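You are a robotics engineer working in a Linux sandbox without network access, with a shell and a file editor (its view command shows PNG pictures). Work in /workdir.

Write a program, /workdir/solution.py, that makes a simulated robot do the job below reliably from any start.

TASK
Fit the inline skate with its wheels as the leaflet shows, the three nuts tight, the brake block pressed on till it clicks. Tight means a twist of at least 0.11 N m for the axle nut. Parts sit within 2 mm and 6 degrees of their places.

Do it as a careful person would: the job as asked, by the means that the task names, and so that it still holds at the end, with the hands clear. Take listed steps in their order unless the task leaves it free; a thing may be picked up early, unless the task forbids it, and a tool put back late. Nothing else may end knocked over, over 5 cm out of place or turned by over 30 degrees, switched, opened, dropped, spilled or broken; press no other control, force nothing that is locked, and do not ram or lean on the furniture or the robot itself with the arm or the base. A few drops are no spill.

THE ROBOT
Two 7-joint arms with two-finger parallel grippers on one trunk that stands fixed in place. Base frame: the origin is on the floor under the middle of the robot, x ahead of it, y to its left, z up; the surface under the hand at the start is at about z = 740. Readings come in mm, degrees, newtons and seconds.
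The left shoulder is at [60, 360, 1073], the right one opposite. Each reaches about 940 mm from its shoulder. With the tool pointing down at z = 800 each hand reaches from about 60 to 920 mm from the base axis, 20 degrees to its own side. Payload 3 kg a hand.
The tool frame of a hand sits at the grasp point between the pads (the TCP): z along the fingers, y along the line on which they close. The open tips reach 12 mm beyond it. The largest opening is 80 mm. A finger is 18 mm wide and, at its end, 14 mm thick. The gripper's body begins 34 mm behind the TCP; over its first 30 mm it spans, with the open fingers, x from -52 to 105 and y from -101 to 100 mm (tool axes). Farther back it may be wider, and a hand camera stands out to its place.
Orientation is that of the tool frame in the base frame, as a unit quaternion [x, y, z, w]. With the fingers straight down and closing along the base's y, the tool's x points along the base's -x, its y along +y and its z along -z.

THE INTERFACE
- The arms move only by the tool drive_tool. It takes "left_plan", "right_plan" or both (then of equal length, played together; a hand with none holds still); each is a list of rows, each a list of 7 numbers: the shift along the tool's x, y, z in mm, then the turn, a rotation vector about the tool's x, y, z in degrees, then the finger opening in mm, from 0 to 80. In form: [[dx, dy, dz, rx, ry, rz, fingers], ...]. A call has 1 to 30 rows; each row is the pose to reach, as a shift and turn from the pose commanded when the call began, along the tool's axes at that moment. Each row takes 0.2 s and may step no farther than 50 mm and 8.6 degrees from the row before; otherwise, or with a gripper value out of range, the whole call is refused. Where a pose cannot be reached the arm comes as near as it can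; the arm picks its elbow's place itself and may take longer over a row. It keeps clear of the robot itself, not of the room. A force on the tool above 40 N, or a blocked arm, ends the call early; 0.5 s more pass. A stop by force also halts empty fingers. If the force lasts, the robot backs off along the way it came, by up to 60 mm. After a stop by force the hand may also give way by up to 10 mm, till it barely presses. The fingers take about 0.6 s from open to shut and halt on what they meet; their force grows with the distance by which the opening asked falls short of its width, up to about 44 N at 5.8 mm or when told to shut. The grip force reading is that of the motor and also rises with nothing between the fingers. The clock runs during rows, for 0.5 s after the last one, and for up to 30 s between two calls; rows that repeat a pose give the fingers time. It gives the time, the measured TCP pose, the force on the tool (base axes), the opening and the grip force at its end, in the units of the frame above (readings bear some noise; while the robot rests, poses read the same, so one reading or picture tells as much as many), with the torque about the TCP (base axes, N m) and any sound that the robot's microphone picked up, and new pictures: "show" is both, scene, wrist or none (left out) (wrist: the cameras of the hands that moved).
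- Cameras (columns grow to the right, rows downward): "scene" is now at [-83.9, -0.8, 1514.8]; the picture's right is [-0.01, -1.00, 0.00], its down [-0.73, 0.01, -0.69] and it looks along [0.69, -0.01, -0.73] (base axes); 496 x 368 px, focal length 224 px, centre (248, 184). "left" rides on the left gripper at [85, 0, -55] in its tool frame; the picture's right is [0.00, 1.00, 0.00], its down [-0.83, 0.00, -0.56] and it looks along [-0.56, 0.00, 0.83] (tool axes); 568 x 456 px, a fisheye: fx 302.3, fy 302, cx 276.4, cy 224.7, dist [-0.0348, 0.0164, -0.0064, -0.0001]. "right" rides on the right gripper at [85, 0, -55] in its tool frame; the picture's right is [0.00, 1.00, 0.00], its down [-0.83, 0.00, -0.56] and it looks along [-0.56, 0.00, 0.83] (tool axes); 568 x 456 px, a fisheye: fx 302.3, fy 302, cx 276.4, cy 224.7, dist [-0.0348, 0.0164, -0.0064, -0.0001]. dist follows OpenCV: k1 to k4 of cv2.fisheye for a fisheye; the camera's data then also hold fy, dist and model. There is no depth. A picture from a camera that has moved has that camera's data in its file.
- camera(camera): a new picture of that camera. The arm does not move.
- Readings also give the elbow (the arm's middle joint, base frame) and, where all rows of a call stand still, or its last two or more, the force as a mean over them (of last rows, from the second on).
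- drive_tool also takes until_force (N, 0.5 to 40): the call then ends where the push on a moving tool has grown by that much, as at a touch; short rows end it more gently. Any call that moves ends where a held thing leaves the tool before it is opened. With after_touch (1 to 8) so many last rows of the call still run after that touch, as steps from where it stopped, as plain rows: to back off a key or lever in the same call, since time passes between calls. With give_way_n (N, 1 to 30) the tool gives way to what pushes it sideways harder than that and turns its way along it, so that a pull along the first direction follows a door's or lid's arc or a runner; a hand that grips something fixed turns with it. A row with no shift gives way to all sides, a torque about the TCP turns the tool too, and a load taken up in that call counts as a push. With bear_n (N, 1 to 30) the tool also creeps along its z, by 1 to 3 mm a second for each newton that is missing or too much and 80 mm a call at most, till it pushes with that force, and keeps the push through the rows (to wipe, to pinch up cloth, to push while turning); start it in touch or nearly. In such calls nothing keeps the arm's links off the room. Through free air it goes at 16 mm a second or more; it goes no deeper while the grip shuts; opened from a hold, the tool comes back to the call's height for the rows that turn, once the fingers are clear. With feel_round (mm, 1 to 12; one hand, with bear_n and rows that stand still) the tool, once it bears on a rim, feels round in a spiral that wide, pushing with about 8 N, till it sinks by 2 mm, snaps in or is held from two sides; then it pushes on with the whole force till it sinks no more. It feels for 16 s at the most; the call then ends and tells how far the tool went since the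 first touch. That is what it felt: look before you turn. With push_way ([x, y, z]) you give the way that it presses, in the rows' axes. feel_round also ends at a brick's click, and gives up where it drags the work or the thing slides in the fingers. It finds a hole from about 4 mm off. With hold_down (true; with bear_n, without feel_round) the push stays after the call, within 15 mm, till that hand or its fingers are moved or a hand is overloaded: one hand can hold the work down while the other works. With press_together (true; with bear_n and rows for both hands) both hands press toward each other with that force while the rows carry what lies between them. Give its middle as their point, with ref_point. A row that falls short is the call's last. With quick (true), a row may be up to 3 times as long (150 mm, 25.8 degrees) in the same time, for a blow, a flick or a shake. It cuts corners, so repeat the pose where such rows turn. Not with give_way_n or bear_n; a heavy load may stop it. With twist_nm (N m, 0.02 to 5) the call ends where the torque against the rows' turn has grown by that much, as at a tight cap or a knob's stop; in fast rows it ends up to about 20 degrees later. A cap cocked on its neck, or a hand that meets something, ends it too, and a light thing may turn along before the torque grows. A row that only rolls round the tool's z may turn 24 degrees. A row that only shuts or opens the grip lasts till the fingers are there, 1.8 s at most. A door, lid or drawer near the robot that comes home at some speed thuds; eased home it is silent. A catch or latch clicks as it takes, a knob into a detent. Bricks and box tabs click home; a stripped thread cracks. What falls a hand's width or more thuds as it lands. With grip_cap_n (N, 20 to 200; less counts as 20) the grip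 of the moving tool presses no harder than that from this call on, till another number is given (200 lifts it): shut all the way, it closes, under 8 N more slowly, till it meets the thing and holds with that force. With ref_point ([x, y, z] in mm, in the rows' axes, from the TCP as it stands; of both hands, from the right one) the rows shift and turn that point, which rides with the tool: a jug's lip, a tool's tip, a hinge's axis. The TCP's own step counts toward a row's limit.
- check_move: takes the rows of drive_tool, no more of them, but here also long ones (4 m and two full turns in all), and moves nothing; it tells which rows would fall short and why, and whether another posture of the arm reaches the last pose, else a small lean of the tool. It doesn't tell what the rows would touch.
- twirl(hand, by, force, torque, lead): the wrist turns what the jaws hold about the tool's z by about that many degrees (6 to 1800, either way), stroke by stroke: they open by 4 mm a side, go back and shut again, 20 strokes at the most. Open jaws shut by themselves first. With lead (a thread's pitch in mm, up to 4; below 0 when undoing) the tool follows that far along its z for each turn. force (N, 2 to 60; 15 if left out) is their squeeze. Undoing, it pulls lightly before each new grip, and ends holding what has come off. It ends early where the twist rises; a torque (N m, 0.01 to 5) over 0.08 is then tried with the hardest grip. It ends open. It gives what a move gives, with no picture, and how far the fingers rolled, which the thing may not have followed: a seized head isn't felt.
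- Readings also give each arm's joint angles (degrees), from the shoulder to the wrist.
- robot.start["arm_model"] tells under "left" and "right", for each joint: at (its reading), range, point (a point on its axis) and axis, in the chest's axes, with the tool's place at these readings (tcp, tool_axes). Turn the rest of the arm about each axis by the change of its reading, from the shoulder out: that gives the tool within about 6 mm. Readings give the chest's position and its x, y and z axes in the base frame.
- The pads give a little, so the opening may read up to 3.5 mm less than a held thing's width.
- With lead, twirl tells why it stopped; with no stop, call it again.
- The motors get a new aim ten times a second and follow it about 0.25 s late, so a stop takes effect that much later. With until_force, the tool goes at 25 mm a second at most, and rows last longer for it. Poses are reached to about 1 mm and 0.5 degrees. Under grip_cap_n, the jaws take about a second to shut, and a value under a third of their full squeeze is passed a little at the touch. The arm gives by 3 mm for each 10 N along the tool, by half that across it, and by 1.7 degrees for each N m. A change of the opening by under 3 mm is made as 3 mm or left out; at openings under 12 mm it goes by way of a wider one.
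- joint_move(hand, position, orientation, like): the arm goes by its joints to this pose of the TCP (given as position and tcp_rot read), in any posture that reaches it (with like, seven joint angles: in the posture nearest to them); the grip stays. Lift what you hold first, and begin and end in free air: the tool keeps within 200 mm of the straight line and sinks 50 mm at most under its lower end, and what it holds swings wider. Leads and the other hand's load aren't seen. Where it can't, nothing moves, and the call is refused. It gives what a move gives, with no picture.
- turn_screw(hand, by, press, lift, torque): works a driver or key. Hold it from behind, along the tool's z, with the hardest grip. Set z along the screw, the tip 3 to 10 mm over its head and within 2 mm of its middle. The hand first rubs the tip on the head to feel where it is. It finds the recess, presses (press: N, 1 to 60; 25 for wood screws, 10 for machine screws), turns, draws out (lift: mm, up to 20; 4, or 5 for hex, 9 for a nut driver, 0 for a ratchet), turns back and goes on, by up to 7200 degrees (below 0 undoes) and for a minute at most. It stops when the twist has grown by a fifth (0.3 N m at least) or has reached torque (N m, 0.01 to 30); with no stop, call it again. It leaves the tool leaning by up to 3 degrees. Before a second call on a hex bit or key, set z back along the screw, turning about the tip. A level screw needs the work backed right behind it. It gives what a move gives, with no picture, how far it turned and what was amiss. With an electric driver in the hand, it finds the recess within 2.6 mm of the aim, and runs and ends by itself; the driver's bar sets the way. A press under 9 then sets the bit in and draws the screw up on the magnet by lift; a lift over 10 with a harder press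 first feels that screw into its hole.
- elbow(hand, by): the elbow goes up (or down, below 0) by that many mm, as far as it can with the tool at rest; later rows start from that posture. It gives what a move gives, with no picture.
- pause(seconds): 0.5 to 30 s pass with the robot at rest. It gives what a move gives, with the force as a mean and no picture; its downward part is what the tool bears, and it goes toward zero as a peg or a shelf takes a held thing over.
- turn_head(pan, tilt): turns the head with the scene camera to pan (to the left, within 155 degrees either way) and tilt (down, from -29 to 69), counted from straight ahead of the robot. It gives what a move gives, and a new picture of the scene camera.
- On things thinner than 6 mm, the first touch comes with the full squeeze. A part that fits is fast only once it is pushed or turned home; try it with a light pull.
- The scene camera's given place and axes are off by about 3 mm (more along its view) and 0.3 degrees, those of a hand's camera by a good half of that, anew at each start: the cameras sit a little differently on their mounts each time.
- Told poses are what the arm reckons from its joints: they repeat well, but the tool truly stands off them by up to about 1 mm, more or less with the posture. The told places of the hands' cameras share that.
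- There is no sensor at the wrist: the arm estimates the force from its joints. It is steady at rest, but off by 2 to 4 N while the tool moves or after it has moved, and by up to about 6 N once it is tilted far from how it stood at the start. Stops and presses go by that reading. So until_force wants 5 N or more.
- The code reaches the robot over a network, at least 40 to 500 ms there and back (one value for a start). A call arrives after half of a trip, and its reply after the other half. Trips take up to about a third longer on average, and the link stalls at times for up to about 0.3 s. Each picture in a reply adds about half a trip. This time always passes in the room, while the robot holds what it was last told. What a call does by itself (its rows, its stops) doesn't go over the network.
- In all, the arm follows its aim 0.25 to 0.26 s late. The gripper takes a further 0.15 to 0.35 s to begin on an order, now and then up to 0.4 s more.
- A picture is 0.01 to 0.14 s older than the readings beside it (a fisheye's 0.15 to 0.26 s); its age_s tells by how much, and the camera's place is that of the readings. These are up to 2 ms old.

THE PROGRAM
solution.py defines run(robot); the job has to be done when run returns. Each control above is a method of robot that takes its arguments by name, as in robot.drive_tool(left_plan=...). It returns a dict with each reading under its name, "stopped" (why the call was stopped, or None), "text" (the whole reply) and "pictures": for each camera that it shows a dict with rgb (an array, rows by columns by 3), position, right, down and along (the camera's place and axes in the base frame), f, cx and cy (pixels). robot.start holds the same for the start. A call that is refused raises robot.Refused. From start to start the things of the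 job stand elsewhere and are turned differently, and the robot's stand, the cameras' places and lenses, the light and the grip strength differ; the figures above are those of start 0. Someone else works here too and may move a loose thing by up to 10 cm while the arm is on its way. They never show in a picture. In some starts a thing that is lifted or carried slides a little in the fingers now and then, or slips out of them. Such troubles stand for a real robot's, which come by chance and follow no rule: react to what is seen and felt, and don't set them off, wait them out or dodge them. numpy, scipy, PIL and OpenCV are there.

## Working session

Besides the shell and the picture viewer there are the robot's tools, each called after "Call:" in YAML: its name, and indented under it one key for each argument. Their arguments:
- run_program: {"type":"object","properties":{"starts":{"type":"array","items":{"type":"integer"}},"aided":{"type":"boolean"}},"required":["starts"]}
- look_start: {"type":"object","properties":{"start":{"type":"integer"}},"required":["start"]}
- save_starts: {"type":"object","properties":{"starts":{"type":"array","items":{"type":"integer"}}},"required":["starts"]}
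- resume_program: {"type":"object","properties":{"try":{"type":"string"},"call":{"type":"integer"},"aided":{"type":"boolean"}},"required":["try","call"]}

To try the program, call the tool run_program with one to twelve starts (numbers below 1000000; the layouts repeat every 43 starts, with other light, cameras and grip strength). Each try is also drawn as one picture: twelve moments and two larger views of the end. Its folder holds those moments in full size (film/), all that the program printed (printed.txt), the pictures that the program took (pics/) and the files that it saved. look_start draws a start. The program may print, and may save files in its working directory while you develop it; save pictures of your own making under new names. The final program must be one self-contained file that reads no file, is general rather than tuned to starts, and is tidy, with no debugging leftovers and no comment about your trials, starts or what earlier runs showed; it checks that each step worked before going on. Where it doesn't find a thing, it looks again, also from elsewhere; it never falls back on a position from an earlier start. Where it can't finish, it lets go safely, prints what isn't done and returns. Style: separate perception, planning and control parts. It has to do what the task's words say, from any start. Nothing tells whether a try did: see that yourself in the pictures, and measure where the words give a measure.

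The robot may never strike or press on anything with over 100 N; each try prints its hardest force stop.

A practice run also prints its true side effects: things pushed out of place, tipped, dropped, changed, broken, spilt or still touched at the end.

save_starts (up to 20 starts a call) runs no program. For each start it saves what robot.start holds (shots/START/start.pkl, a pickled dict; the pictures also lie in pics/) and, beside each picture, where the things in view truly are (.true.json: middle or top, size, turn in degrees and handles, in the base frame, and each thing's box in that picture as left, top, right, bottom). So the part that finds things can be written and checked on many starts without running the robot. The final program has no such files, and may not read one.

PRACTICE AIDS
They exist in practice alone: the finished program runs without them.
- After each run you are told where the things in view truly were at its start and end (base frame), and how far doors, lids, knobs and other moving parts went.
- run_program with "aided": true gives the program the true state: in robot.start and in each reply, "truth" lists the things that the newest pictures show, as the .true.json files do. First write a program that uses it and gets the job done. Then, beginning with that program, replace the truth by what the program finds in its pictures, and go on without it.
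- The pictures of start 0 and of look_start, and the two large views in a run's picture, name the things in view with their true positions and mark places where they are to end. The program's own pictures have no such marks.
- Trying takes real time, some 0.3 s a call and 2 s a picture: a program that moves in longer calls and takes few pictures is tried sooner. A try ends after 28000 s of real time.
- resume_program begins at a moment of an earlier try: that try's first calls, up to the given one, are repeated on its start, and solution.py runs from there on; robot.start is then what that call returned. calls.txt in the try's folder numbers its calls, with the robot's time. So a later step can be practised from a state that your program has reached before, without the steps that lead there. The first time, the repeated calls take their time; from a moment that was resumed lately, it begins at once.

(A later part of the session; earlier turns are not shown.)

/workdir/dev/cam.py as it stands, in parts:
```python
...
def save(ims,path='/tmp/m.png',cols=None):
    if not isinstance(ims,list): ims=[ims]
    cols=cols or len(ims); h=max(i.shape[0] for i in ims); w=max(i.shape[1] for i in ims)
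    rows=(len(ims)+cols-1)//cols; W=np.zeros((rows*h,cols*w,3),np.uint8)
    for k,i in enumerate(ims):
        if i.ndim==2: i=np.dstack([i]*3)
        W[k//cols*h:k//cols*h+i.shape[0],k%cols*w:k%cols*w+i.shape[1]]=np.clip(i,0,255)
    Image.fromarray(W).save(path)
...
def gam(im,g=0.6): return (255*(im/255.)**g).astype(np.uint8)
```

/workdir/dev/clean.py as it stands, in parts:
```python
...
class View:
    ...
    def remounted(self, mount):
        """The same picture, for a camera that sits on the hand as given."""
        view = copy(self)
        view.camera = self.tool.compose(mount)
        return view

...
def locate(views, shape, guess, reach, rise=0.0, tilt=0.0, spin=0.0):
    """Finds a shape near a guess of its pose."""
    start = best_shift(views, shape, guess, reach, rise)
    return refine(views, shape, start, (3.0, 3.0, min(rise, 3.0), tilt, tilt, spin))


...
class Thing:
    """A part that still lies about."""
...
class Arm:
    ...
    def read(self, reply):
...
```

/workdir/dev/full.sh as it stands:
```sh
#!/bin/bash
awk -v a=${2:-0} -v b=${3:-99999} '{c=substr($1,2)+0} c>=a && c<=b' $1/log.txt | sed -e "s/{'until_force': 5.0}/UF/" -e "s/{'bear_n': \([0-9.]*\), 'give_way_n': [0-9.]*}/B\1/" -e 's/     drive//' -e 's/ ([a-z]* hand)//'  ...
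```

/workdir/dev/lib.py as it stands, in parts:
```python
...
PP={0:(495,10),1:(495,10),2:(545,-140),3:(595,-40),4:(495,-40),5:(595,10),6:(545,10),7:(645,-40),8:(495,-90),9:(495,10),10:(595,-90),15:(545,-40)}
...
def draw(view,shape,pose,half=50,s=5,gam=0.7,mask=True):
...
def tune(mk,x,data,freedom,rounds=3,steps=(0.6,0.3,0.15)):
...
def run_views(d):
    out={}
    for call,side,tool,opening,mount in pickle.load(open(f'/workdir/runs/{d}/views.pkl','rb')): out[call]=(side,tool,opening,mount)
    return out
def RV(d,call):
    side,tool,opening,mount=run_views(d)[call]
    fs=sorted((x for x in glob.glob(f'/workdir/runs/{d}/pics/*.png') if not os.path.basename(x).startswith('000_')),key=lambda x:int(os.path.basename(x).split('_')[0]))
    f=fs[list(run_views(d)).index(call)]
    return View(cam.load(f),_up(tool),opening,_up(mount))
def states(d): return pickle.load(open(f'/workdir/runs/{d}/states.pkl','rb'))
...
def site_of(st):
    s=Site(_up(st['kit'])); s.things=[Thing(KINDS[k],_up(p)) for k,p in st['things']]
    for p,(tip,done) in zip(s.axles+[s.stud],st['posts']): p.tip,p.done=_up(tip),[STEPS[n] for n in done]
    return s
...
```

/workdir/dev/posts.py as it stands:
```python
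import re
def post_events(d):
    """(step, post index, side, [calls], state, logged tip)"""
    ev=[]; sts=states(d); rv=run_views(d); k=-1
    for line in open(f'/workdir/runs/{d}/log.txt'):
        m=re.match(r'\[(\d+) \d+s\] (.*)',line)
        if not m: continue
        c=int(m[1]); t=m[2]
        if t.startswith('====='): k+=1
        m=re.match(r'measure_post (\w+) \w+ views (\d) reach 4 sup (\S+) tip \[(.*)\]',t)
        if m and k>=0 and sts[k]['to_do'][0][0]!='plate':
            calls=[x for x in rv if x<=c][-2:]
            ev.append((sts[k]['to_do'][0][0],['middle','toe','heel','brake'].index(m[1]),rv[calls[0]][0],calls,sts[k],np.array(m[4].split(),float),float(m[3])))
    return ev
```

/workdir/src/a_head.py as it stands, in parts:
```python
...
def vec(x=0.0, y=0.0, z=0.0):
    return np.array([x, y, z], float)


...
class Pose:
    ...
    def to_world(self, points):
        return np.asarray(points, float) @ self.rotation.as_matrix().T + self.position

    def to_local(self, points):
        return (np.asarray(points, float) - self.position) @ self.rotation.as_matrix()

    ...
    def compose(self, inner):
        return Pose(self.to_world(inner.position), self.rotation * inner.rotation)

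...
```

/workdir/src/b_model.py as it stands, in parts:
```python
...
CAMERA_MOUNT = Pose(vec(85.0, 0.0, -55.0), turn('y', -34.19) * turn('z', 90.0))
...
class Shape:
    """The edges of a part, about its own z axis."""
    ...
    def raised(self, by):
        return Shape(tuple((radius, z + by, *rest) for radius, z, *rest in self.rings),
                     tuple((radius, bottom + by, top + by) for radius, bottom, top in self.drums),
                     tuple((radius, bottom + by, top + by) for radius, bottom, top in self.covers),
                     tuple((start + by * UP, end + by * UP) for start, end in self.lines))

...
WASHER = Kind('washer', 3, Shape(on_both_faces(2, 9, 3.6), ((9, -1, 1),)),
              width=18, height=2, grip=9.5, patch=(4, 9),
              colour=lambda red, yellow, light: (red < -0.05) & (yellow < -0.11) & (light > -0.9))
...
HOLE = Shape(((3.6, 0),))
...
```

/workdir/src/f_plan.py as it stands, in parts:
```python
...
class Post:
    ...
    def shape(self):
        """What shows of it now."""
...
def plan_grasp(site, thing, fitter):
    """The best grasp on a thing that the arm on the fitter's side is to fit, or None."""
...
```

```bash
cd /workdir; cat > /tmp/t3.py <<'E'
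exec(open('/workdir/dev/lib.py').read()); exec(open('/workdir/dev/posts.py').read())
data=[]
for d in ('024_start43','024_start44','024_start53'):
    ev=post_events(d)
    for e in ev:
        if e[0] in('washer','nut'):
            ref=np.mean([x[5] for x in ev if x[1]==e[1] and x[2]==e[2] and x[0] in('spacer','upper bearing','wheel')],axis=0)
            s=site_of(e[4]); data.append((d,e[0],[RV(d,c) for c in e[3]],s,s.axles[e[1]],ref))
def test(name,mk,rise=1.5):
    out=[]
    for d,step,vs,s,p,ref in data:
        f=locate(vs,mk(step),Pose(s.kit.to_world(ref*[0,0,1]+s.kit.to_local(p.tip.position)*[1,1,0]),p.tip.rotation),4,rise,0.3)
        out.append(np.append(s.kit.to_local(f.pose.position)-ref,f.support))
    out=np.array(out); print(name); print(out.T.round(1) if 0 else '\n'.join(' '.join('%5.1f'%v if i<3 else '%5.2f'%v for v in r) for i,r in enumerate(out.T)))
top=-14.5
W=lambda step: WASHER.shape.raised(-13.6) if step=='nut' else Shape()
test('thread only',lambda st:Shape(((2.1,0),),((3,top,-0.8),))+W(st))
test('thread+ring3',lambda st:Shape(((2.1,0),(3,-0.8)),((3,top,-0.8),))+W(st))
test('ring3',lambda st:Shape(((3,-0.8),),((3,top,-0.8),))+W(st))
test('ring3+foot',lambda st:Shape(((3,-0.8),(3.1,top)),((3,top,-0.8),))+W(st))
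test('all+foot',lambda st:Shape(((2.1,0),(3,-0.8),(3.1,top)),((3,top,-0.8),))+W(st))
test('all+foot rise0',lambda st:Shape(((2.1,0),(3,-0.8),(3.1,top)),((3,top,-0.8),))+W(st),0.3)
pickle.dump([(d,st,ref) for d,st,_,_,_,ref in data],open('/tmp/x.pkl','wb'))
ims=[]
for i in (0,2,4,6,7,9):
    d,step,vs,s,p,ref=data[i]; sh=Shape(((2.1,0),(3,-0.8),(3.1,top)),((3,top,-0.8),))+W(step)
    f=locate(vs,sh,Pose(s.kit.to_world(ref),p.tip.rotation),4,0.3,0.3)
    ims+=[draw(v,sh,f.pose,half=30,s=6) for v in vs]
cam.save(ims,cols=4)
E
python3 /tmp/t3.py
```

```text
thread only
  0.1   0.5   0.3  -0.0   0.4   0.5   0.6  -0.8   0.5   0.2  -0.3
  0.1  -0.3  -0.1  -0.2  -0.1   0.0   0.2   0.3  -0.3   0.1   0.1
 -0.5  -0.9  -1.1  -0.4  -1.4  -1.2  -0.9   0.5   0.3  -0.8  -0.8
 0.54  0.45  0.38  0.53  0.38  0.46  0.54  0.58  0.56  0.58  0.59
thread+ring3
  0.2  -0.0   0.3  -0.1   0.3   0.2   0.5  -0.9   0.5   0.1  -0.4
  0.1  -0.0  -0.0  -0.2  -0.1  -0.1   0.2   0.3  -0.3   0.1   0.1
 -1.1  -0.9  -1.2  -0.8  -1.3  -1.3  -1.0   0.3   0.2  -1.0  -0.8
 0.52  0.51  0.45  0.51  0.46  0.48  0.54  0.56  0.52  0.50  0.51
ring3
  0.2  -0.0   0.1   0.0   0.1   0.1   0.5  -0.8   0.5   0.1  -0.4
  0.1   0.0  -0.1  -0.2  -0.3  -0.2   0.2   0.3  -0.3   0.1   0.1
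 -1.3  -1.1  -1.5  -1.2  -1.6  -1.6  -1.4   0.1   0.3  -1.7  -1.2
 0.69  0.66  0.56  0.66  0.55  0.59  0.58  0.59  0.54  0.57  0.57
ring3+foot
  0.2  -0.0   0.2   0.1   0.3   0.2   0.5  -0.8   0.5   0.2  -0.3
  0.1   0.0  -0.1  -0.2  -0.2  -0.2   0.2   0.3  -0.3   0.0   0.1
 -1.2  -1.0  -1.6  -1.2  -1.5  -1.6  -1.4   0.1   0.3  -1.7  -1.2
 0.62  0.62  0.50  0.58  0.49  0.51  0.58  0.59  0.54  0.53  0.55
all+foot
  0.2  -0.0   0.4  -0.0   0.4   0.5   0.5  -0.9   0.5   0.2  -0.3
  0.1  -0.0   0.1  -0.2  -0.1   0.0   0.2   0.3  -0.3   0.1   0.1
 -1.0  -0.9  -1.2  -0.8  -1.4  -1.4  -1.0   0.3   0.2  -1.0  -0.9
 0.52  0.51  0.44  0.48  0.43  0.45  0.54  0.56  0.52  0.49  0.51
all+foot rise0
 -0.1  -0.2   0.2  -0.2   0.0  -0.2   0.3  -0.8   0.6  -0.3  -0.7
  0.2   0.0  -0.0  -0.2  -0.3  -0.0   0.2   0.2  -0.3   0.3   0.2
 -0.1  -0.1  -0.1  -0.1  -0.1  -0.0  -0.2   0.1   0.0  -0.1  -0.1
 0.47  0.47  0.44  0.48  0.39  0.40  0.47  0.56  0.52  0.42  0.48
```

View /tmp/m.png

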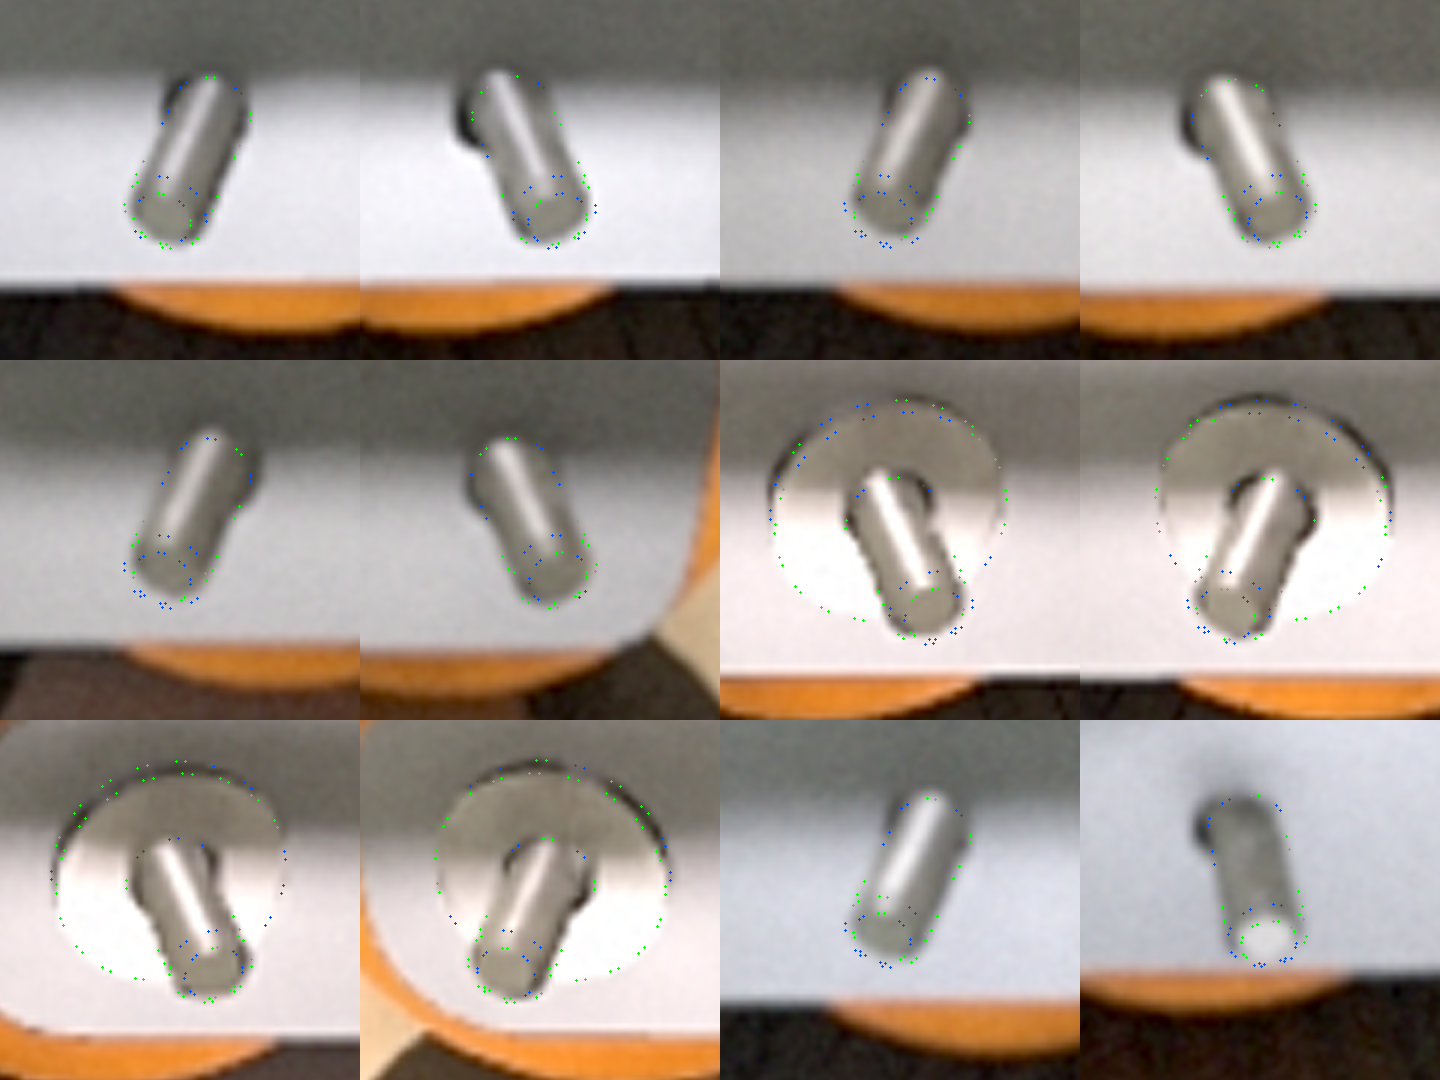

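```bash
cd /workdir; cat > /tmp/t4.py <<'E'
exec(open('/tmp/t3.py').read().split("test('thread only'")[0])
mk=lambda r0,r,c,rf,zf: Shape(((r0,0),(r,-c),(rf,zf)),((r,top,-c),))
D=[(vs,locate(vs,mk(2.1,2.9,1.2,3.1,top),Pose(s.kit.to_world(ref),p.tip.rotation),4,0.3,0.3).pose) for d,st,vs,s,p,ref in data if st=='washer']
x,f=tune(mk,dict(r0=2.1,r=2.9,c=1.2,rf=3.1,zf=top),D,(1,1,0.2,0.3,0.3,0),steps=(0.3,0.15,0.08))
test('tuned',lambda st:mk(**x)+W(st))
test('tuned no foot',lambda st:Shape(((x['r0'],0),(x['r'],-x['c'])),((x['r'],top,-x['c']),))+W(st))
test('tuned no foot, rise .6',lambda st:Shape(((x['r0'],0),(x['r'],-x['c'])),((x['r'],top,-x['c']),))+W(st),0.6)
test('tuned no r0, rise .6',lambda st:Shape(((x['r'],-x['c']),),((x['r'],top,-x['c']),))+W(st),0.6)
E
python3 /tmp/t4.py
```

```text
{'r0': 2.4, 'r': 2.98, 'c': 1.36, 'rf': 2.81, 'zf': -13.44} [0.54 0.53 0.47 0.55 0.45 0.47 0.44 0.48]
tuned
  0.3   0.0   0.3   0.0   0.2   0.1   0.7  -0.8   0.4   0.1  -0.5
  0.1   0.0  -0.0  -0.2  -0.2  -0.1   0.2   0.3  -0.3   0.1   0.2
 -0.8  -0.7  -1.0  -0.7  -1.0  -0.9  -1.0   0.3   0.3  -1.0  -0.3
 0.57  0.55  0.48  0.56  0.50  0.53  0.55  0.58  0.56  0.46  0.48
tuned no foot
  0.3   0.0   0.3   0.0   0.2   0.1   0.7  -0.8   0.4   0.1  -0.5
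  0.1   0.0  -0.0  -0.2  -0.2  -0.1   0.2   0.3  -0.3   0.1   0.2
 -0.8  -0.7  -1.0  -0.7  -1.0  -0.9  -1.0   0.3   0.3  -1.0  -0.3
 0.57  0.55  0.48  0.56  0.50  0.53  0.55  0.58  0.56  0.46  0.48
tuned no foot, rise .6
  0.2   0.0   0.1   0.0   0.1   0.1   0.6  -0.8   0.5   0.0  -0.7
  0.1   0.0  -0.0  -0.2  -0.2  -0.1   0.2   0.3  -0.3   0.2   0.4
 -0.7  -0.7  -0.7  -0.7  -0.8  -0.8  -0.9   0.3   0.2  -0.8   0.0
 0.57  0.55  0.50  0.56  0.51  0.53  0.55  0.58  0.55  0.46  0.48
tuned no r0, rise .6
  0.2   0.0   0.2   0.0   0.1   0.1   0.6  -0.8   0.5   0.0  -0.7
  0.1   0.0  -0.1  -0.2  -0.3  -0.2   0.2   0.3  -0.3   0.1   0.3
 -0.7  -0.6  -0.1  -0.6  -0.1  -0.8  -0.9   0.3   0.2  -0.9  -0.1
 0.68  0.66  0.55  0.66  0.55  0.60  0.58  0.62  0.59  0.56  0.51
```

```bash
cd /workdir; dev/full.sh runs/024_start47 26 31 | cut -c1-250; cat runs/024_start47/printed.txt | cut -c1-600; grep -n "^29\|^28\|^ *29\|^ *28" runs/024_start47/calls.txt | cut -c1-400; grep -h "feel_board" -B3 runs/02[34]*/log.txt | grep -E "until_force" | cut -c1-150
```

```text
[26 56s] r 4  [494.4 -39.7 802.3] h0.0 t0.3 w 79.9 F [ 0. -1.  1.]  
[27 56s] recognise plate views 2 [-2.5 -1.6 13.9] tilt 0.0 sup 0.63 n 144 err frame plate [-2.4 -1.2  2.3] tilt 0 
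[28 60s] r 6  [ 514.4 -179.6  784.1] h0.2 t0.1 w 20.2 F [-0.  0.  0.]  
[29 63s] r 16 UF [ 514.7 -179.4  764.3] h0.2 t0.1 w 20.2 F [ 0. -1. -0.] row 12: the force on the tool passed its limit at 40 N (the readings are from after the stop); th
[29 63s] PRINT Stopped, as the right arm was stopped: stopped in row 12: the force on the tool passed its limit at 40 N (the readings are from after the stop); th
[30 65s] r 2  [ 514.3 -179.4  800. ] h0.2 t0.1 w 20.2 F [ 1. -1.  0.]  
[31 69s] r 12  [ 429.8 -480.2  999.8] h0.2 t0.1 w 79.9 F [ 0. -0.  0.]  
[31 69s] PRINT Not done: lower bearing on the middle axle, lower bearing on the toe axle, lower bearing on the heel axle, spacer on the middle axle, spacer on the toe axl
Stopped, as the right arm was stopped: stopped in row 12 (right hand): the force on the tool passed its limit at 40 N (the readings are from after the stop); th
Not done: lower bearing on the middle axle, lower bearing on the toe axle, lower bearing on the heel axle, spacer on the middle axle, spacer on the toe axle, sp
calls 31 robot time 68.8 real min 1.1
28:28 60.1 s drive_tool
29:29 63.3 s drive_tool
[5 10s]     drive l 16 {'until_force': 5.0} [473.2 147.6 764.5] h0.2 t0.2 w 20.2 F [ 1. -1.  2.] row 12 (left hand): TOUCH 
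[29 52s]     drive r 16 {'until_force': 5.0} [ 551.9 -230.5  764.8] h-0.2 t0.3 w 19.6 F [-1. -1.  1.] row 13 (right hand): TOUCH 
[5 12s]     drive l 16 {'until_force': 5.0} [474.7 101.  764.4] h-0.3 t0.3 w 19.7 F [-2. -1.  2.] row 12 (left hand): TOUCH 
[29 63s]     drive r 16 {'until_force': 5.0} [ 494.3 -199.1  764.3] h-0.1 t0.1 w 20.2 F [-0. -0.  4.] row 12 (right hand): TOUCH 
[5 12s]     drive l 16 {'until_force': 5.0} [620.7  98.2 765.3] h-0.2 t0.2 w 19.8 F [-1.  2.  2.] row 12 (left hand): TOUCH 
[29 63s]     drive r 16 {'until_force': 5.0} [ 623.4 -179.4  763.7] h0.0 t0.3 w 20.0 F [ 2. -0.  1.] row 13 (right hand): TOUCH 
[5 10s]     drive l 16 {'until_force': 5.0} [473.3 145.8 764.1] h-0.1 t0.0 w 19.8 F [0. 0. 1.] row 13 (left hand): TOUCH 
[29 52s]     drive r 16 {'until_force': 5.0} [ 472.9 -129.4  764.1] h0.0 t0.1 w 19.5 F [ 0. -0.  0.] row 13 (right hand): TOUCH 
[5 10s]     drive l 16 {'until_force': 5.0} [472.5 147.9 764.5] h0.2 t0.2 w 20.2 F [ 0. -1.  2.] row 12 (left hand): TOUCH 
[29 53s]     drive r 16 {'until_force': 5.0} [ 512.5 -130.   764.6] h-0.3 t0.1 w 19.6 F [-1. -1.  1.] row 12 (right hand): TOUCH 
[5 12s]     drive l 16 {'until_force': 5.0} [474.7 100.8 764.4] h-0.3 t0.2 w 19.7 F [-1. -0.  2.] row 13 (left hand): TOUCH 
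[5 12s]     drive l 16 {'until_force': 5.0} [621.   98.  765.3] h0.0 t0.2 w 19.8 F [-1.  2.  2.] row 12 (left hand): TOUCH 
[29 63s]     drive r 16 {'until_force': 5.0} [ 624.1 -179.9  763.7] h0.2 t0.2 w 20.0 F [ 1. -0. -0.] row 13 (right hand): TOUCH 
[5 10s]     drive l 16 {'until_force': 5.0} [572.9  48.9 764.4] h0.2 t0.2 w 19.5 F [-1.  2.  0.] row 12 (left hand): TOUCH 
[29 48s]     drive r 16 {'until_force': 5.0} [ 573.5 -229.6  764. ] h0.0 t0.2 w 19.8 F [-0.  0.  0.] row 13 (right hand): TOUCH 
[5 10s]     drive l 16 {'until_force': 5.0} [521.8 100.5 764.2] h0.2 t0.4 w 19.7 F [ 2. -0. -0.] row 12 (left hand): TOUCH 
[29 56s]     drive r 16 {'until_force': 5.0} [ 523.9 -180.   764.3] h-0.1 t0.1 w 20.2 F [-1.  0.  1.] row 12 (right hand): TOUCH 
```

```bash
cd /workdir; cat > /tmp/t5.py <<'E'
exec(open('/workdir/dev/lib.py').read())
d='024_start58'; rv=run_views(d); calls=[c for c in rv if c>30]; print(calls)
vs=[RV(d,c) for c in calls]
frame=Pose(vec(544.06+3.1,-39.88-1.6,764.3))
ims=[]
for v in vs:
    r=[]
    for y in (-80,0,80):
        pl=frame.to_world(vec(0,y,2)); dist=np.linalg.norm(pl-v.camera.position)
        f=locate([v],HOLE,Pose(pl),9.0); r.append('%3.0f %.2f n%d %s'%(dist,f.support,f.runs,(f.pose.position-pl)[:2].round(1)))
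    print(r)
    ims.append(cam.gam(v.picture['rgb'],0.8))
cam.save(ims[:4],cols=2)
E
python3 /tmp/t5.py
```

```text
[32, 34, 36, 38, 40, 42, 44]
['174 0.37 n8 [-2.7  2.8]', '127 0.34 n8 [-2.5  0.6]', '121 0.35 n8 [-2.4 -2.1]']
['151 0.37 n8 [-2.5  2.4]', '128 0.39 n8 [-2.1 -0.3]', '150 0.46 n8 [-1.5 -2.2]']
['122 0.33 n8 [-1.5  2.5]', '128 0.35 n8 [-1.2  0.1]', '175 0.47 n8 [-1.2 -2. ]']
['117 0.37 n8 [-1.2  3.9]', '128 0.39 n8 [-1.6  1.3]', '178 0.43 n8 [-1.  -0.9]']
['138 0.32 n8 [-1.4  2.8]', '149 0.36 n8 [-0.5  0.9]', '194 0.41 n8 [-1.5 -1.2]']
['157 0.34 n8 [-1.3  2.6]', '149 0.44 n8 [-1.5  0.2]', '180 0.44 n8 [-1.9 -2. ]']
['183 0.37 n8 [-3.2  1.8]', '149 0.34 n8 [-2.   0.1]', '154 0.42 n8 [-2.5 -1.8]']
```

View /tmp/m.png

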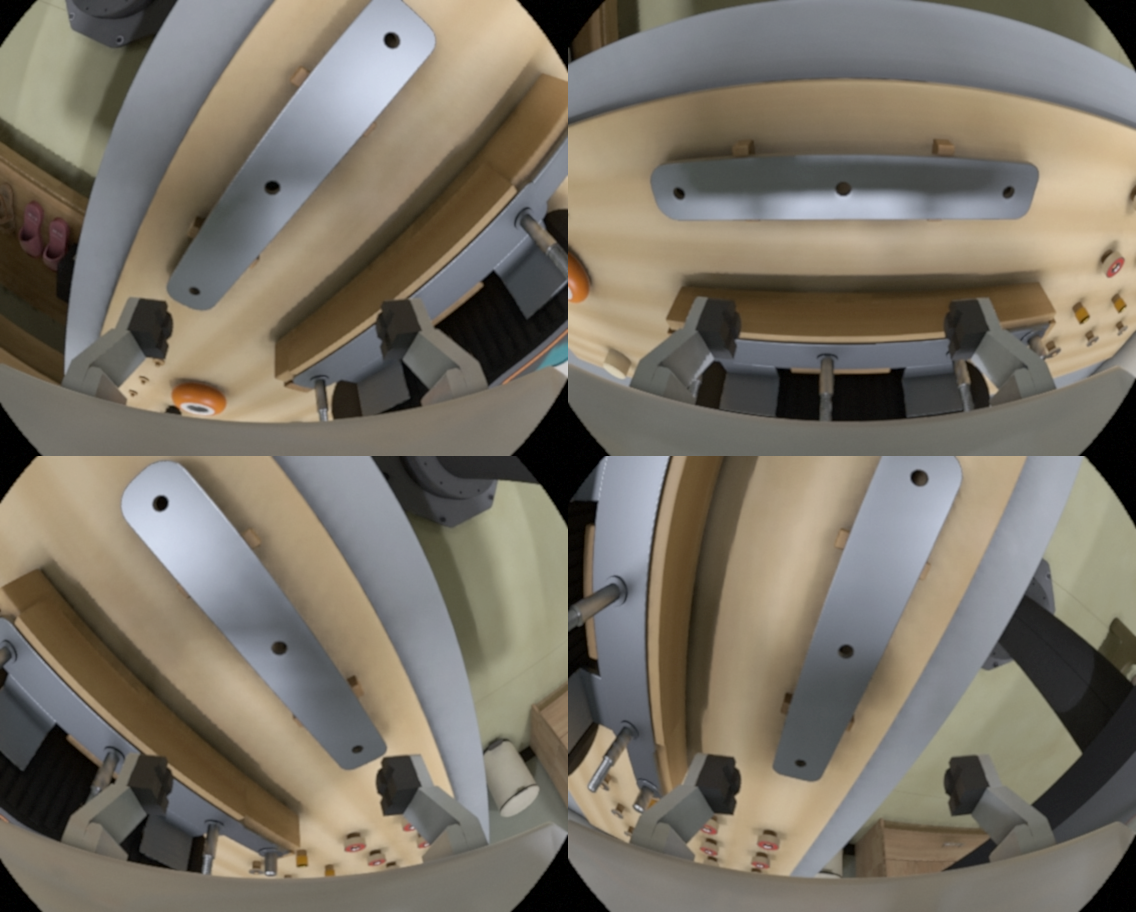

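```bash
cd /workdir; cat > /tmp/t6.py <<'E'
exec(open('/workdir/dev/lib.py').read())
for d in ('024_start58','024_start43','024_start44','024_start50','024_start53'):
    rv=run_views(d); calls=[c for c in rv if 30<c<40 and rv[c][0]=='right']
    vs=[RV(d,c).remounted(CAMERA_MOUNT) for c in calls]
    P=PP[int(d.split('start')[1])%43]
    frame=Pose(vec(*P,764.3))
    for r in (3.2,3.35,3.5,3.6):
        print(d,r,np.mean([locate([v],Shape(((r,0),)),Pose(frame.to_world(vec(0,y,2))),9.0).support for v in vs for y in (-80,0,80)]).round(2),end='; ')
    print()
E
python3 /tmp/t6.py; dev/full.sh runs/024_start50 536 546 | cut -c1-150; cat > /tmp/t7.py <<'E'
exec(open('/workdir/dev/lib.py').read())
st=states('024_start50')[-1]; s=site_of(st)
for z in (-0.3,0.5,1.0):
    t=Thing(WASHER,s.kit.compose(Pose(vec(13.9,150.5,z)))); print(z,s.kit.position,plan_grasp(s,t,'right'))
E
python3 /tmp/t7.py
```

```text
024_start58 3.2 0.63; 024_start58 3.35 0.64; 024_start58 3.5 0.49; 024_start58 3.6 0.39; 
024_start43 3.2 0.49; 024_start43 3.35 0.63; 024_start43 3.5 0.65; 024_start43 3.6 0.58; 
024_start44 3.2 0.45; 024_start44 3.35 0.6; 024_start44 3.5 0.65; 024_start44 3.6 0.61; 
024_start50 3.2 0.46; 024_start50 3.35 0.6; 024_start50 3.5 0.64; 024_start50 3.6 0.59; 
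024_start53 3.2 0.51; 024_start53 3.35 0.61; 024_start53 3.5 0.6; 024_start53 3.6 0.52; 
[536 1047s]   locate reach 2.5 [180.5 281.   53.3] tilt 0.0 sup 0.83 n 28 err axle washer [ 0.9 -0.8  1.6] tilt 0 moved [-0.  0. -0.]
[536 1047s] check_load views 1 load [-0.23  0.04 10.1 ] tilt 0.0 yaw -0.3 w 16.7 err axle washer [ 0.9 -0.8  1.6] tilt 0 
[536 1047s] pick washer left ok=True h-0 t0 open 32 exact False rel 0 cost 25.8 
[536 1047s] plan_set_down [ 14.8 150.   12. ] h-0 t0 
[537 1051s] l 7  [658.6 110.5 773.5] h-0.5 t0.3 w 16.7 F [-0.  1.  1.]  
[538 1053s] l 8 UF [659.2 109.4 765.1] h-0.6 t0.2 w 16.7 F [0. 1. 0.] row 7: TOUCH 
[539 1055s] l 2  [659.2 110.6 765.1] h-0.5 t0.2 w 25.7 F [1. 1. 0.]  
[540 1056s] l 2  [658.6 110.7 786.9] h-0.5 t0.2 w 25.7 F [1. 1. 0.]  
[541 1060s] l 13  [429.5 480.7 999.5] h-0.2 t0.2 w 80.0 F [0. 0. 1.]  
[542 1065s] r 17  [699.4  64.9 823.2] h-0.3 t0.2 w 32.2 F [ 2. -1.  0.]  
[544 1067s] r 2  [699.3  64.3 839.8] h-0.3 t0.2 w 32.2 F [ 3.  0. -0.]  
[545 1069s] r 6  [660.  109.6 791.8] h-0.3 t0.2 w 32.2 F [2. 0. 1.]  
[546 1069s] recognise washer views 2 [ 13.9 150.5  -0.3] tilt 0.0 sup 0.72 n 70 err axle washer [-0.3 -0.5 -0. ] tilt 0 
[546 1069s] PRINT Stopped, as no washer is to be found within reach.
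-0.3 [644.1  -39.94 753.29] None
0.5 [644.1  -39.94 753.29] Grasp(side='right', tool=Pose(position=array([658.7 , 110.49, 766.29]), rotation=Rotation.from_matrix(array([[-1.,  0.,  0.],
                            [ 0.,  1., -0.],
                            [-0.,  0., -1.]]))), opening=32, exact=np.True_, release=0.0, from_floor=True, cost=np.float64(0.5179849606731257))
1.0 [644.1  -39.94 753.29] Grasp(side='right', tool=Pose(position=array([658.7 , 110.49, 766.29]), rotation=Rotation.from_matrix(array([[-1.,  0.,  0.],
                            [ 0.,  1., -0.],
                            [-0.,  0., -1.]]))), opening=32, exact=np.True_, release=0.0, from_floor=True, cost=np.float64(0.5179849606731257))
```

```bash
cd /workdir; dev/full.sh runs/024_start44 528 556 | cut -c1-260; dev/full.sh runs/024_start44 693 712 | cut -c1-200; ls runs/024_start44; cat dev/full.sh
```

```text
[528 816s] measure_post middle axle views 2 reach 4 sup 0.53 tip [104.9  -9.9  80.9] 
[528 816s]   locate reach 2.5 [123.6  28.5 116.9] tilt 0.1 sup 0.71 n 88 err axle nut [0.2 0.6 0.4] tilt 0 moved [-0.   0.1 -0. ]
[528 816s] check_load views 2 load [0.28 0.16 9.54] tilt 0.1 yaw -0.3 w 20.3 err axle nut [0.2 0.6 0.4] tilt 0 
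[529 817s] r 3  [597.4  -0.3 854.5] h-0.3 t0.0 w 20.3 F [-2. -3. -2.]  
[530 818s] r 3  [598.5  -0.6 854. ] h-0.1 t0.0 w 20.3 F [-2. -2. -3.]  
[531 820s] r 3  [597.5  -0.6 853.6] h-0.2 t0.0 w 20.3 F [-1. -2. -2.]  
[532 821s] r 3  [598.4  -0.8 853.5] h-0.5 t0.0 w 20.3 F [-0. -2. -3.]  
[533 822s] r 3  [597.8  -1.1 854.1] h-0.3 t0.0 w 20.3 F [ 0. -1. -3.]  
[534 824s] r 7 UF [597.3  -0.9 845.7] h-0.3 t0.0 w 20.3 F [ 1. -3. -1.] row 6: TOUCH 
[534 824s] try_on nut ok=True height 2.8 (seat -4.7) 
[535 826s] r 2  [597.3  -0.8 845.7] h-0.3 t0.0 w 26.5 F [ 1. -3. -0.]  
[536 827s] r 2  [597.2   0.1 845.5] h-0.3 t0.0 w 29.3 F [ 1. -3. -0.]  
[537 828s] r 2  [597.2   0.2 845.6] h-0.3 t0.0 w 29.3 F [ 1. -3. -0.]  
[538 830s] r 3  [597.7  -0.7 846.2] h-0.3 t0.0 w 29.3 F [-1. -3.  1.]  
[539 836s] r 25  [596.9  -0.3 845.9] h-34.1 t0.2 w 20.9 F [-3.  1. -2.]  
[540 843s] r 26  [597.   -0.5 844.9] h-34.0 t0.4 w 21.1 F [-5. -1. -0.]  
[541 850s] r 26  [597.2  -0.7 844.8] h-33.8 t0.5 w 20.3 F [-4. -1.  2.]  
[542 858s] r 26  [597.4  -0.6 843.7] h-34.1 t0.4 w 20.9 F [-2. -1.  0.]  
[543 865s] r 26  [597.4  -0.5 842.8] h-34.1 t0.3 w 21.1 F [-5. -0. -1.]  
[544 872s] r 26  [597.2  -0.7 842.3] h-34.1 t0.4 w 20.3 F [-5. -5.  0.]  
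[545 879s] r 26  [597.   -0.5 841.3] h-33.9 t0.5 w 20.7 F [-6. -3. -1.]  
[546 886s] r 26  [596.7  -0.6 840.7] h-34.0 t0.2 w 21.2 F [-3. -2.  0.]  
[547 888s] r 2  [596.7  -0.5 840.7] h-34.2 t0.3 w 28.3 F [-0. -1.  0.]  
[548 892s] r 16  [597.7  -0.3 840.1] h86.4 t0.2 w 28.3 F [-0. -2.  0.]  
[549 893s] r 3  [597.   -0.4 841. ] h86.4 t0.3 w 28.3 F [ 1. -2. -1.]  
[550 894s] r 3  [597.4  -0.6 840.1] h86.4 t0.3 w 28.3 F [ 0. -3. -1.]  
[551 930s]     twirl r 0 {'by': 480, 'force': 15, 'torque': 0.22, 'lead': 1.0} [597.   -1.1 840.4] h73.1 t0.4 w 33.5 F [-2. -1. -1.] the twist at the wrist rose to the to
[552 931s] r 2  [597.   -1.2 856.1] h73.1 t0.4 w 33.5 F [ 0. -0. -1.]  
[553 934s] r 12  [597.5  -1.  855.1] h-0.3 t0.0 w 0.0 F [ 0. -2. -1.]  
[554 936s] r 2  [597.5  -1.  855.2] h-0.3 t0.0 w 0.0 F [ 0. -2. -1.]  
[555 937s] r 7 UF [597.7  -1.  849.9] h-0.3 t0.1 w 0.0 F [-0. -2. -2.] row 5: TOUCH 
[555 937s] proud nut 1.2 
[556 938s] r 2  [597.6  -0.8 859.7] h-0.3 t0.0 w 0.0 F [ 0. -2. -1.]  
[556 938s] ===== nut toe axle real 28 min
[693 1299s] measure_post brake stud views 2 reach 4 sup 0.65 tip [100.3 127.8  56.2] 
[694 1300s] r 3  [592.7 135.1 837.4] h-0.3 t0.0 w 31.7 F [-0. -1. -0.]  
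[695 1302s] r 3  [594.2 135.7 838.2] h-0.5 t0.0 w 32.2 F [ 1. -1. -2.]  
[696 1303s] r 3  [593.7 136.3 837.9] h-0.3 t0.0 w 32.2 F [ 1. -1. -2.]  
[697 1304s] r 3  [593.5 136.1 837.8] h-0.3 t0.0 w 32.4 F [-0. -2. -2.]  
[698 1307s] r 8 UF [593.4 136.6 821.4] h-0.3 t0.2 w 32.4 F [-1. -2. -2.] row 8: TOUCH 
[699 1309s] r 8 B18 [594.1 137.8 817.7] h-0.1 t2.0 w 32.4 F [-2. -3. 16.]  
[700 1311s] r 5 B4.0 [593.9 137.7 818. ] h0.1 t2.0 w 32.4 F [-0. -1.  4.]  
[700 1311s] try_on brake block ok=True height -4.3 (seat -3.5) 
[701 1313s] r 2  [593.3 138.7 818.6] h0.2 t2.2 w 38.9 F [-2.  2. -1.]  
[702 1314s] r 2  [592.1 137.4 828. ] h-0.0 t1.6 w 38.9 F [-2.  1. -4.]  
[703 1315s] r 2  [592.6 136.1 834. ] h-0.1 t1.8 w 39.2 F [-2. -1. -4.]  
[704 1316s] r 3  [594.4 136.  835.5] h-0.6 t0.4 w 0.0 F [-2. -1. -0.]  
[705 1317s] r 2  [593.5 136.9 834.6] h-0.1 t0.3 w 0.0 F [-3. -1. -1.]  
[706 1322s] r 22 {'until_force': 30.0} [595.  137.  828.4] h-0.1 t0.3 w 0.0 F [-2. -1. -0.] row 21: TOUCH snap
[706 1322s] proud brake block -1.3 
[707 1323s] r 2  [594.9 137.2 832.5] h-0.1 t0.2 w 0.0 F [-3.  0. -1.]  
[708 1325s] r 2  [595.2 136.4 868.6] h-0.1 t0.2 w 0.0 F [-0. -1.  0.]  
[709 1330s] r 18  [ 434.  -481.  1000.1] h0.5 t0.2 w 79.9 F [-1. -0.  0.]  
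[709 1330s] PRINT The skate is fitted.
calls.txt
film
film.png
log.txt
pics
printed.txt
solution.py
states.pkl
views.pkl
#!/bin/bash
awk -v a=${2:-0} -v b=${3:-99999} '{c=substr($1,2)+0} c>=a && c<=b' $1/log.txt | sed -e "s/{'until_force': 5.0}/UF/" -e "s/{'bear_n': \([0-9.]*\), 'give_way_n': [0-9.]*}/B\1/" -e 's/     drive//' -e 's/ ([a-z]* hand)//' | cut -c1-${W:-170}
```

```bash
cd /workdir; grep -h "twirl" runs/024_start44/log.txt | cut -c1-420; grep -h "twirl" runs/0[01]*/log.txt runs/0[01]*/printed.txt 2>/dev/null | cut -c1-500 | tail -5; W=220 dev/full.sh runs/024_start44 577 602 | cut -c1-120
```

```text
[551 930s]     twirl r 0 {'by': 480, 'force': 15, 'torque': 0.22, 'lead': 1.0} [597.   -1.1 840.4] h73.1 t0.4 w 33.5 F [-2. -1. -1.] the twist at the wrist rose to the torque asked for 
[598 1076s]     twirl r 0 {'by': 480, 'force': 15, 'torque': 0.22, 'lead': 1.0} [597.  -81.6 839.9] h75.5 t0.4 w 33.1 F [-1. -2. -2.] the twist at the wrist rose to the torque asked for 
[672 1267s]     twirl r 0 {'by': 480, 'force': 15, 'torque': 0.22, 'lead': 1.0} [597.6  78.3 839.5] h58.9 t0.6 w 32.9 F [ 0. -1. -1.] the twist at the wrist rose to the torque asked for 
twirl 0.15 622.6 [597.1  -0.4 838.9] [-0.34  0.11  0.11] F [-1.2  1.3  1. ] T [-0.12 -0.06 -0.17] 33.7 0.0 None
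twirl 0.25 642.0 [596.6  -0.2 838.3] [ -0.6   0.  -59.9] F [-0.7  0.3  0.4] T [ 0.09  0.   -0.14] 32.6 0.1 None
twirl 0.4 674.4 [596.9  -0.4 838.6] [ 0.12  0.46 31.58] F [-1.5  0.3 -0.2] T [-0.01 -0.07 -0.26] 33.3 0.1 the twist at the wrist rose to the torque asked for
twirl 0.6 693.2 [596.4   0.1 838.3] [ -0.23   0.35 -28.82] F [-0.9  0.3  1.4] T [ 0.04  0.   -0.13] 33.3 0.0 None
twirl 0.9 711.2 [596.3  -0.6 838.2] [ -0.25   0.13 -88.22] F [0.  0.  1.4] T [ 0.11  0.06 -0.06] 33.3 0.0 None
[577 968s] r 7 UF [596.7 -81.1 845.7] h-0.1 t0.2 w 21.2 F [-1. -0. -0.] row 6: TOUCH 
[577 968s] try_on nut ok=True height 1.5 (seat -4.7) 
[578 970s] r 2  [595.9 -80.8 845.8] h-0.1 t0.2 w 26.3 F [-2. -1.  0.]  
[579 971s] r 2  [597.  -80.9 845.8] h-0.1 t0.2 w 29.2 F [-2. -1.  1.]  
[580 972s] r 2  [597.  -80.8 845.9] h-0.1 t0.2 w 29.2 F [-2. -1.  1.]  
[581 973s] r 3  [597.  -80.6 845.6] h-0.5 t0.3 w 29.2 F [-2. -0. -0.]  
[582 975s] r 3  [595.7 -80.5 845.8] h-0.1 t0.1 w 29.2 F [-0. -1. -2.]  
[583 976s] r 3  [596.9 -80.7 845. ] h-0.5 t0.1 w 29.2 F [-0. -2. -1.]  
[584 977s] r 3  [596.9 -80.2 846.1] h-0.5 t0.1 w 29.2 F [-1. -3. -0.]  
[585 983s] r 24  [596.9 -80.9 845. ] h-45.8 t0.1 w 20.3 F [-0. -1. -0.]  
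[586 990s] r 26  [596.8 -80.6 844.8] h-45.5 t0.2 w 21.1 F [-2.  0.  1.]  
[587 997s] r 26  [597.  -81.  843.8] h-45.5 t0.3 w 21.1 F [-2. -1.  1.]  
[588 1004s] r 26  [596.5 -80.8 843.3] h-45.6 t0.3 w 20.3 F [-1.  1.  0.]  
[589 1011s] r 26  [596.8 -80.9 842.1] h-45.8 t0.3 w 21.1 F [-1.  0. -1.]  
[590 1018s] r 26  [596.7 -80.6 841.3] h-45.8 t0.3 w 21.1 F [-1. -1. -1.]  
[591 1025s] r 26  [596.7 -81.  840.9] h-45.6 t0.1 w 20.3 F [-2. -1. -0.]  
[592 1032s] r 26  [596.4 -80.6 840.5] h-45.6 t0.2 w 21.1 F [ 0. -1.  1.]  
[593 1034s] r 2  [596.3 -80.6 840.6] h-45.6 t0.2 w 28.1 F [-0. -2.  1.]  
[594 1038s] r 17  [596.6 -81.  840.9] h74.5 t0.2 w 28.1 F [-1. -4.  0.]  
[595 1039s] r 3  [596.7 -80.3 840.4] h74.5 t0.0 w 28.1 F [-2. -5. -0.]  
[596 1040s] r 3  [597.  -80.6 840.2] h74.5 t0.0 w 28.1 F [-1. -4. -0.]  
[597 1042s] r 3  [596.5 -80.3 840.2] h74.2 t0.0 w 28.1 F [-1. -2.  1.]  
[598 1076s]     twirl r 0 {'by': 480, 'force': 15, 'torque': 0.22, 'lead': 1.0} [597.  -81.6 839.9] h75.5 t0.4 w 33.1 F 
[599 1078s] r 2  [596.8 -81.4 856.4] h75.5 t0.4 w 33.1 F [-2. -2. -0.]  
[600 1081s] r 12  [596.6 -80.3 856.4] h-0.2 t0.1 w 0.0 F [-2. -2. -2.]  
[601 1082s] r 2  [596.7 -80.3 856.3] h-0.2 t0.1 w 0.0 F [-2. -2. -2.]  
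[602 1084s] r 7 UF [597.  -80.  850.2] h-0.2 t0.1 w 0.0 F [-1. -1. -1.] row 6: TOUCH 
[602 1084s] proud nut 0.8 
```

```bash
cd /workdir; grep -l twirl runs/0[01]*/printed.txt; for f in $(grep -l twirl runs/0[01]*/printed.txt); do echo $f; grep -n -i -E "twirl|stroke|nut" $f | cut -c1-330 | tail -22; done
```

```text
runs/015_start0/printed.txt
runs/016_start0/printed.txt
runs/018_start0/printed.txt
runs/015_start0/printed.txt
24:twirl 557.8 [597.7  -0.4 844.4] [-0.34  0.   -0.69] F [-0.7  0.5  0.3] T [-0.02 -0.08 -0.19] 34.4 0.1 None
49:strokes: 6
runs/016_start0/printed.txt
1:twirl 609.6 [598.   -0.4 842.9] [-0.69 -0.46 -1.26] F [-2.3  1.1  0.4] T [-0.12 -0.09 -0.08] 34.4 0.1 None
2:{'stopped': None, 't': 609.6, 'stops so far': '1, the hardest at 65 N', 'fingers rolled': 720.0, 'strokes': 6}
6:strokes: 6
8:twirl 661.3 [597.9  -0.5 841.6] [-1.26 -0.92 -1.6 ] F [-1.   1.8  0.9] T [-0.14 -0.09 -0.16] 34.4 0.0 None
9:{'stopped': None, 't': 661.3, 'stops so far': '1, the hardest at 65 N', 'fingers rolled': 720.0, 'strokes': 6}
13:strokes: 6
15:twirl 685.9 [597.6  -0.8 841.5] [-1.5   0.62 81.23] F [0.  1.2 0.7] T [-0.07  0.07 -0.16] 33.7 0.1 the twist at the wrist rose to the torque asked for
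16:{'stopped': 'the twist at the wrist rose to the torque asked for', 't': 685.9, 'stops so far': '1, the hardest at 65 N', 'fingers rolled': 94.0, 'strokes': 4}
20:strokes: 4
runs/018_start0/printed.txt
24:twirl 0.15 622.6 [597.1  -0.4 838.9] [-0.34  0.11  0.11] F [-1.2  1.3  1. ] T [-0.12 -0.06 -0.17] 33.7 0.0 None
25:{'stopped': None, 't': 622.6, 'fingers rolled': 240.0, 'strokes': 3} [([597.0, -1.0, 830.0], 1, -143.0)]
26:twirl 0.25 642.0 [596.6  -0.2 838.3] [ -0.6   0.  -59.9] F [-0.7  0.3  0.4] T [ 0.09  0.   -0.14] 32.6 0.1 None
27:{'stopped': None, 't': 642.0, 'fingers rolled': 240.0, 'strokes': 3} [([597.0, -1.0, 829.0], 1, -24.0)]
28:twirl 0.4 674.4 [596.9  -0.4 838.6] [ 0.12  0.46 31.58] F [-1.5  0.3 -0.2] T [-0.01 -0.07 -0.26] 33.3 0.1 the twist at the wrist rose to the torque asked for
29:{'stopped': 'the twist at the wrist rose to the torque asked for', 't': 674.4, 'fingers rolled': 96.0, 'strokes': 4} [([597.0, 0.0, 829.0], 1, -74.0)]
30:twirl 0.6 693.2 [596.4   0.1 838.3] [ -0.23   0.35 -28.82] F [-0.9  0.3  1.4] T [ 0.04  0.   -0.13] 33.3 0.0 None
31:{'stopped': None, 't': 693.2, 'fingers rolled': 240.0, 'strokes': 3} [([597.0, -1.0, 829.0], 1, -74.0)]
32:twirl 0.9 711.2 [596.3  -0.6 838.2] [ -0.25   0.13 -88.22] F [0.  0.  1.4] T [ 0.11  0.06 -0.06] 33.3 0.0 None
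33:{'stopped': None, 't': 711.2, 'fingers rolled': 240.0, 'strokes': 2} [([597.0, -1.0, 829.0], 1, -74.0)]
```

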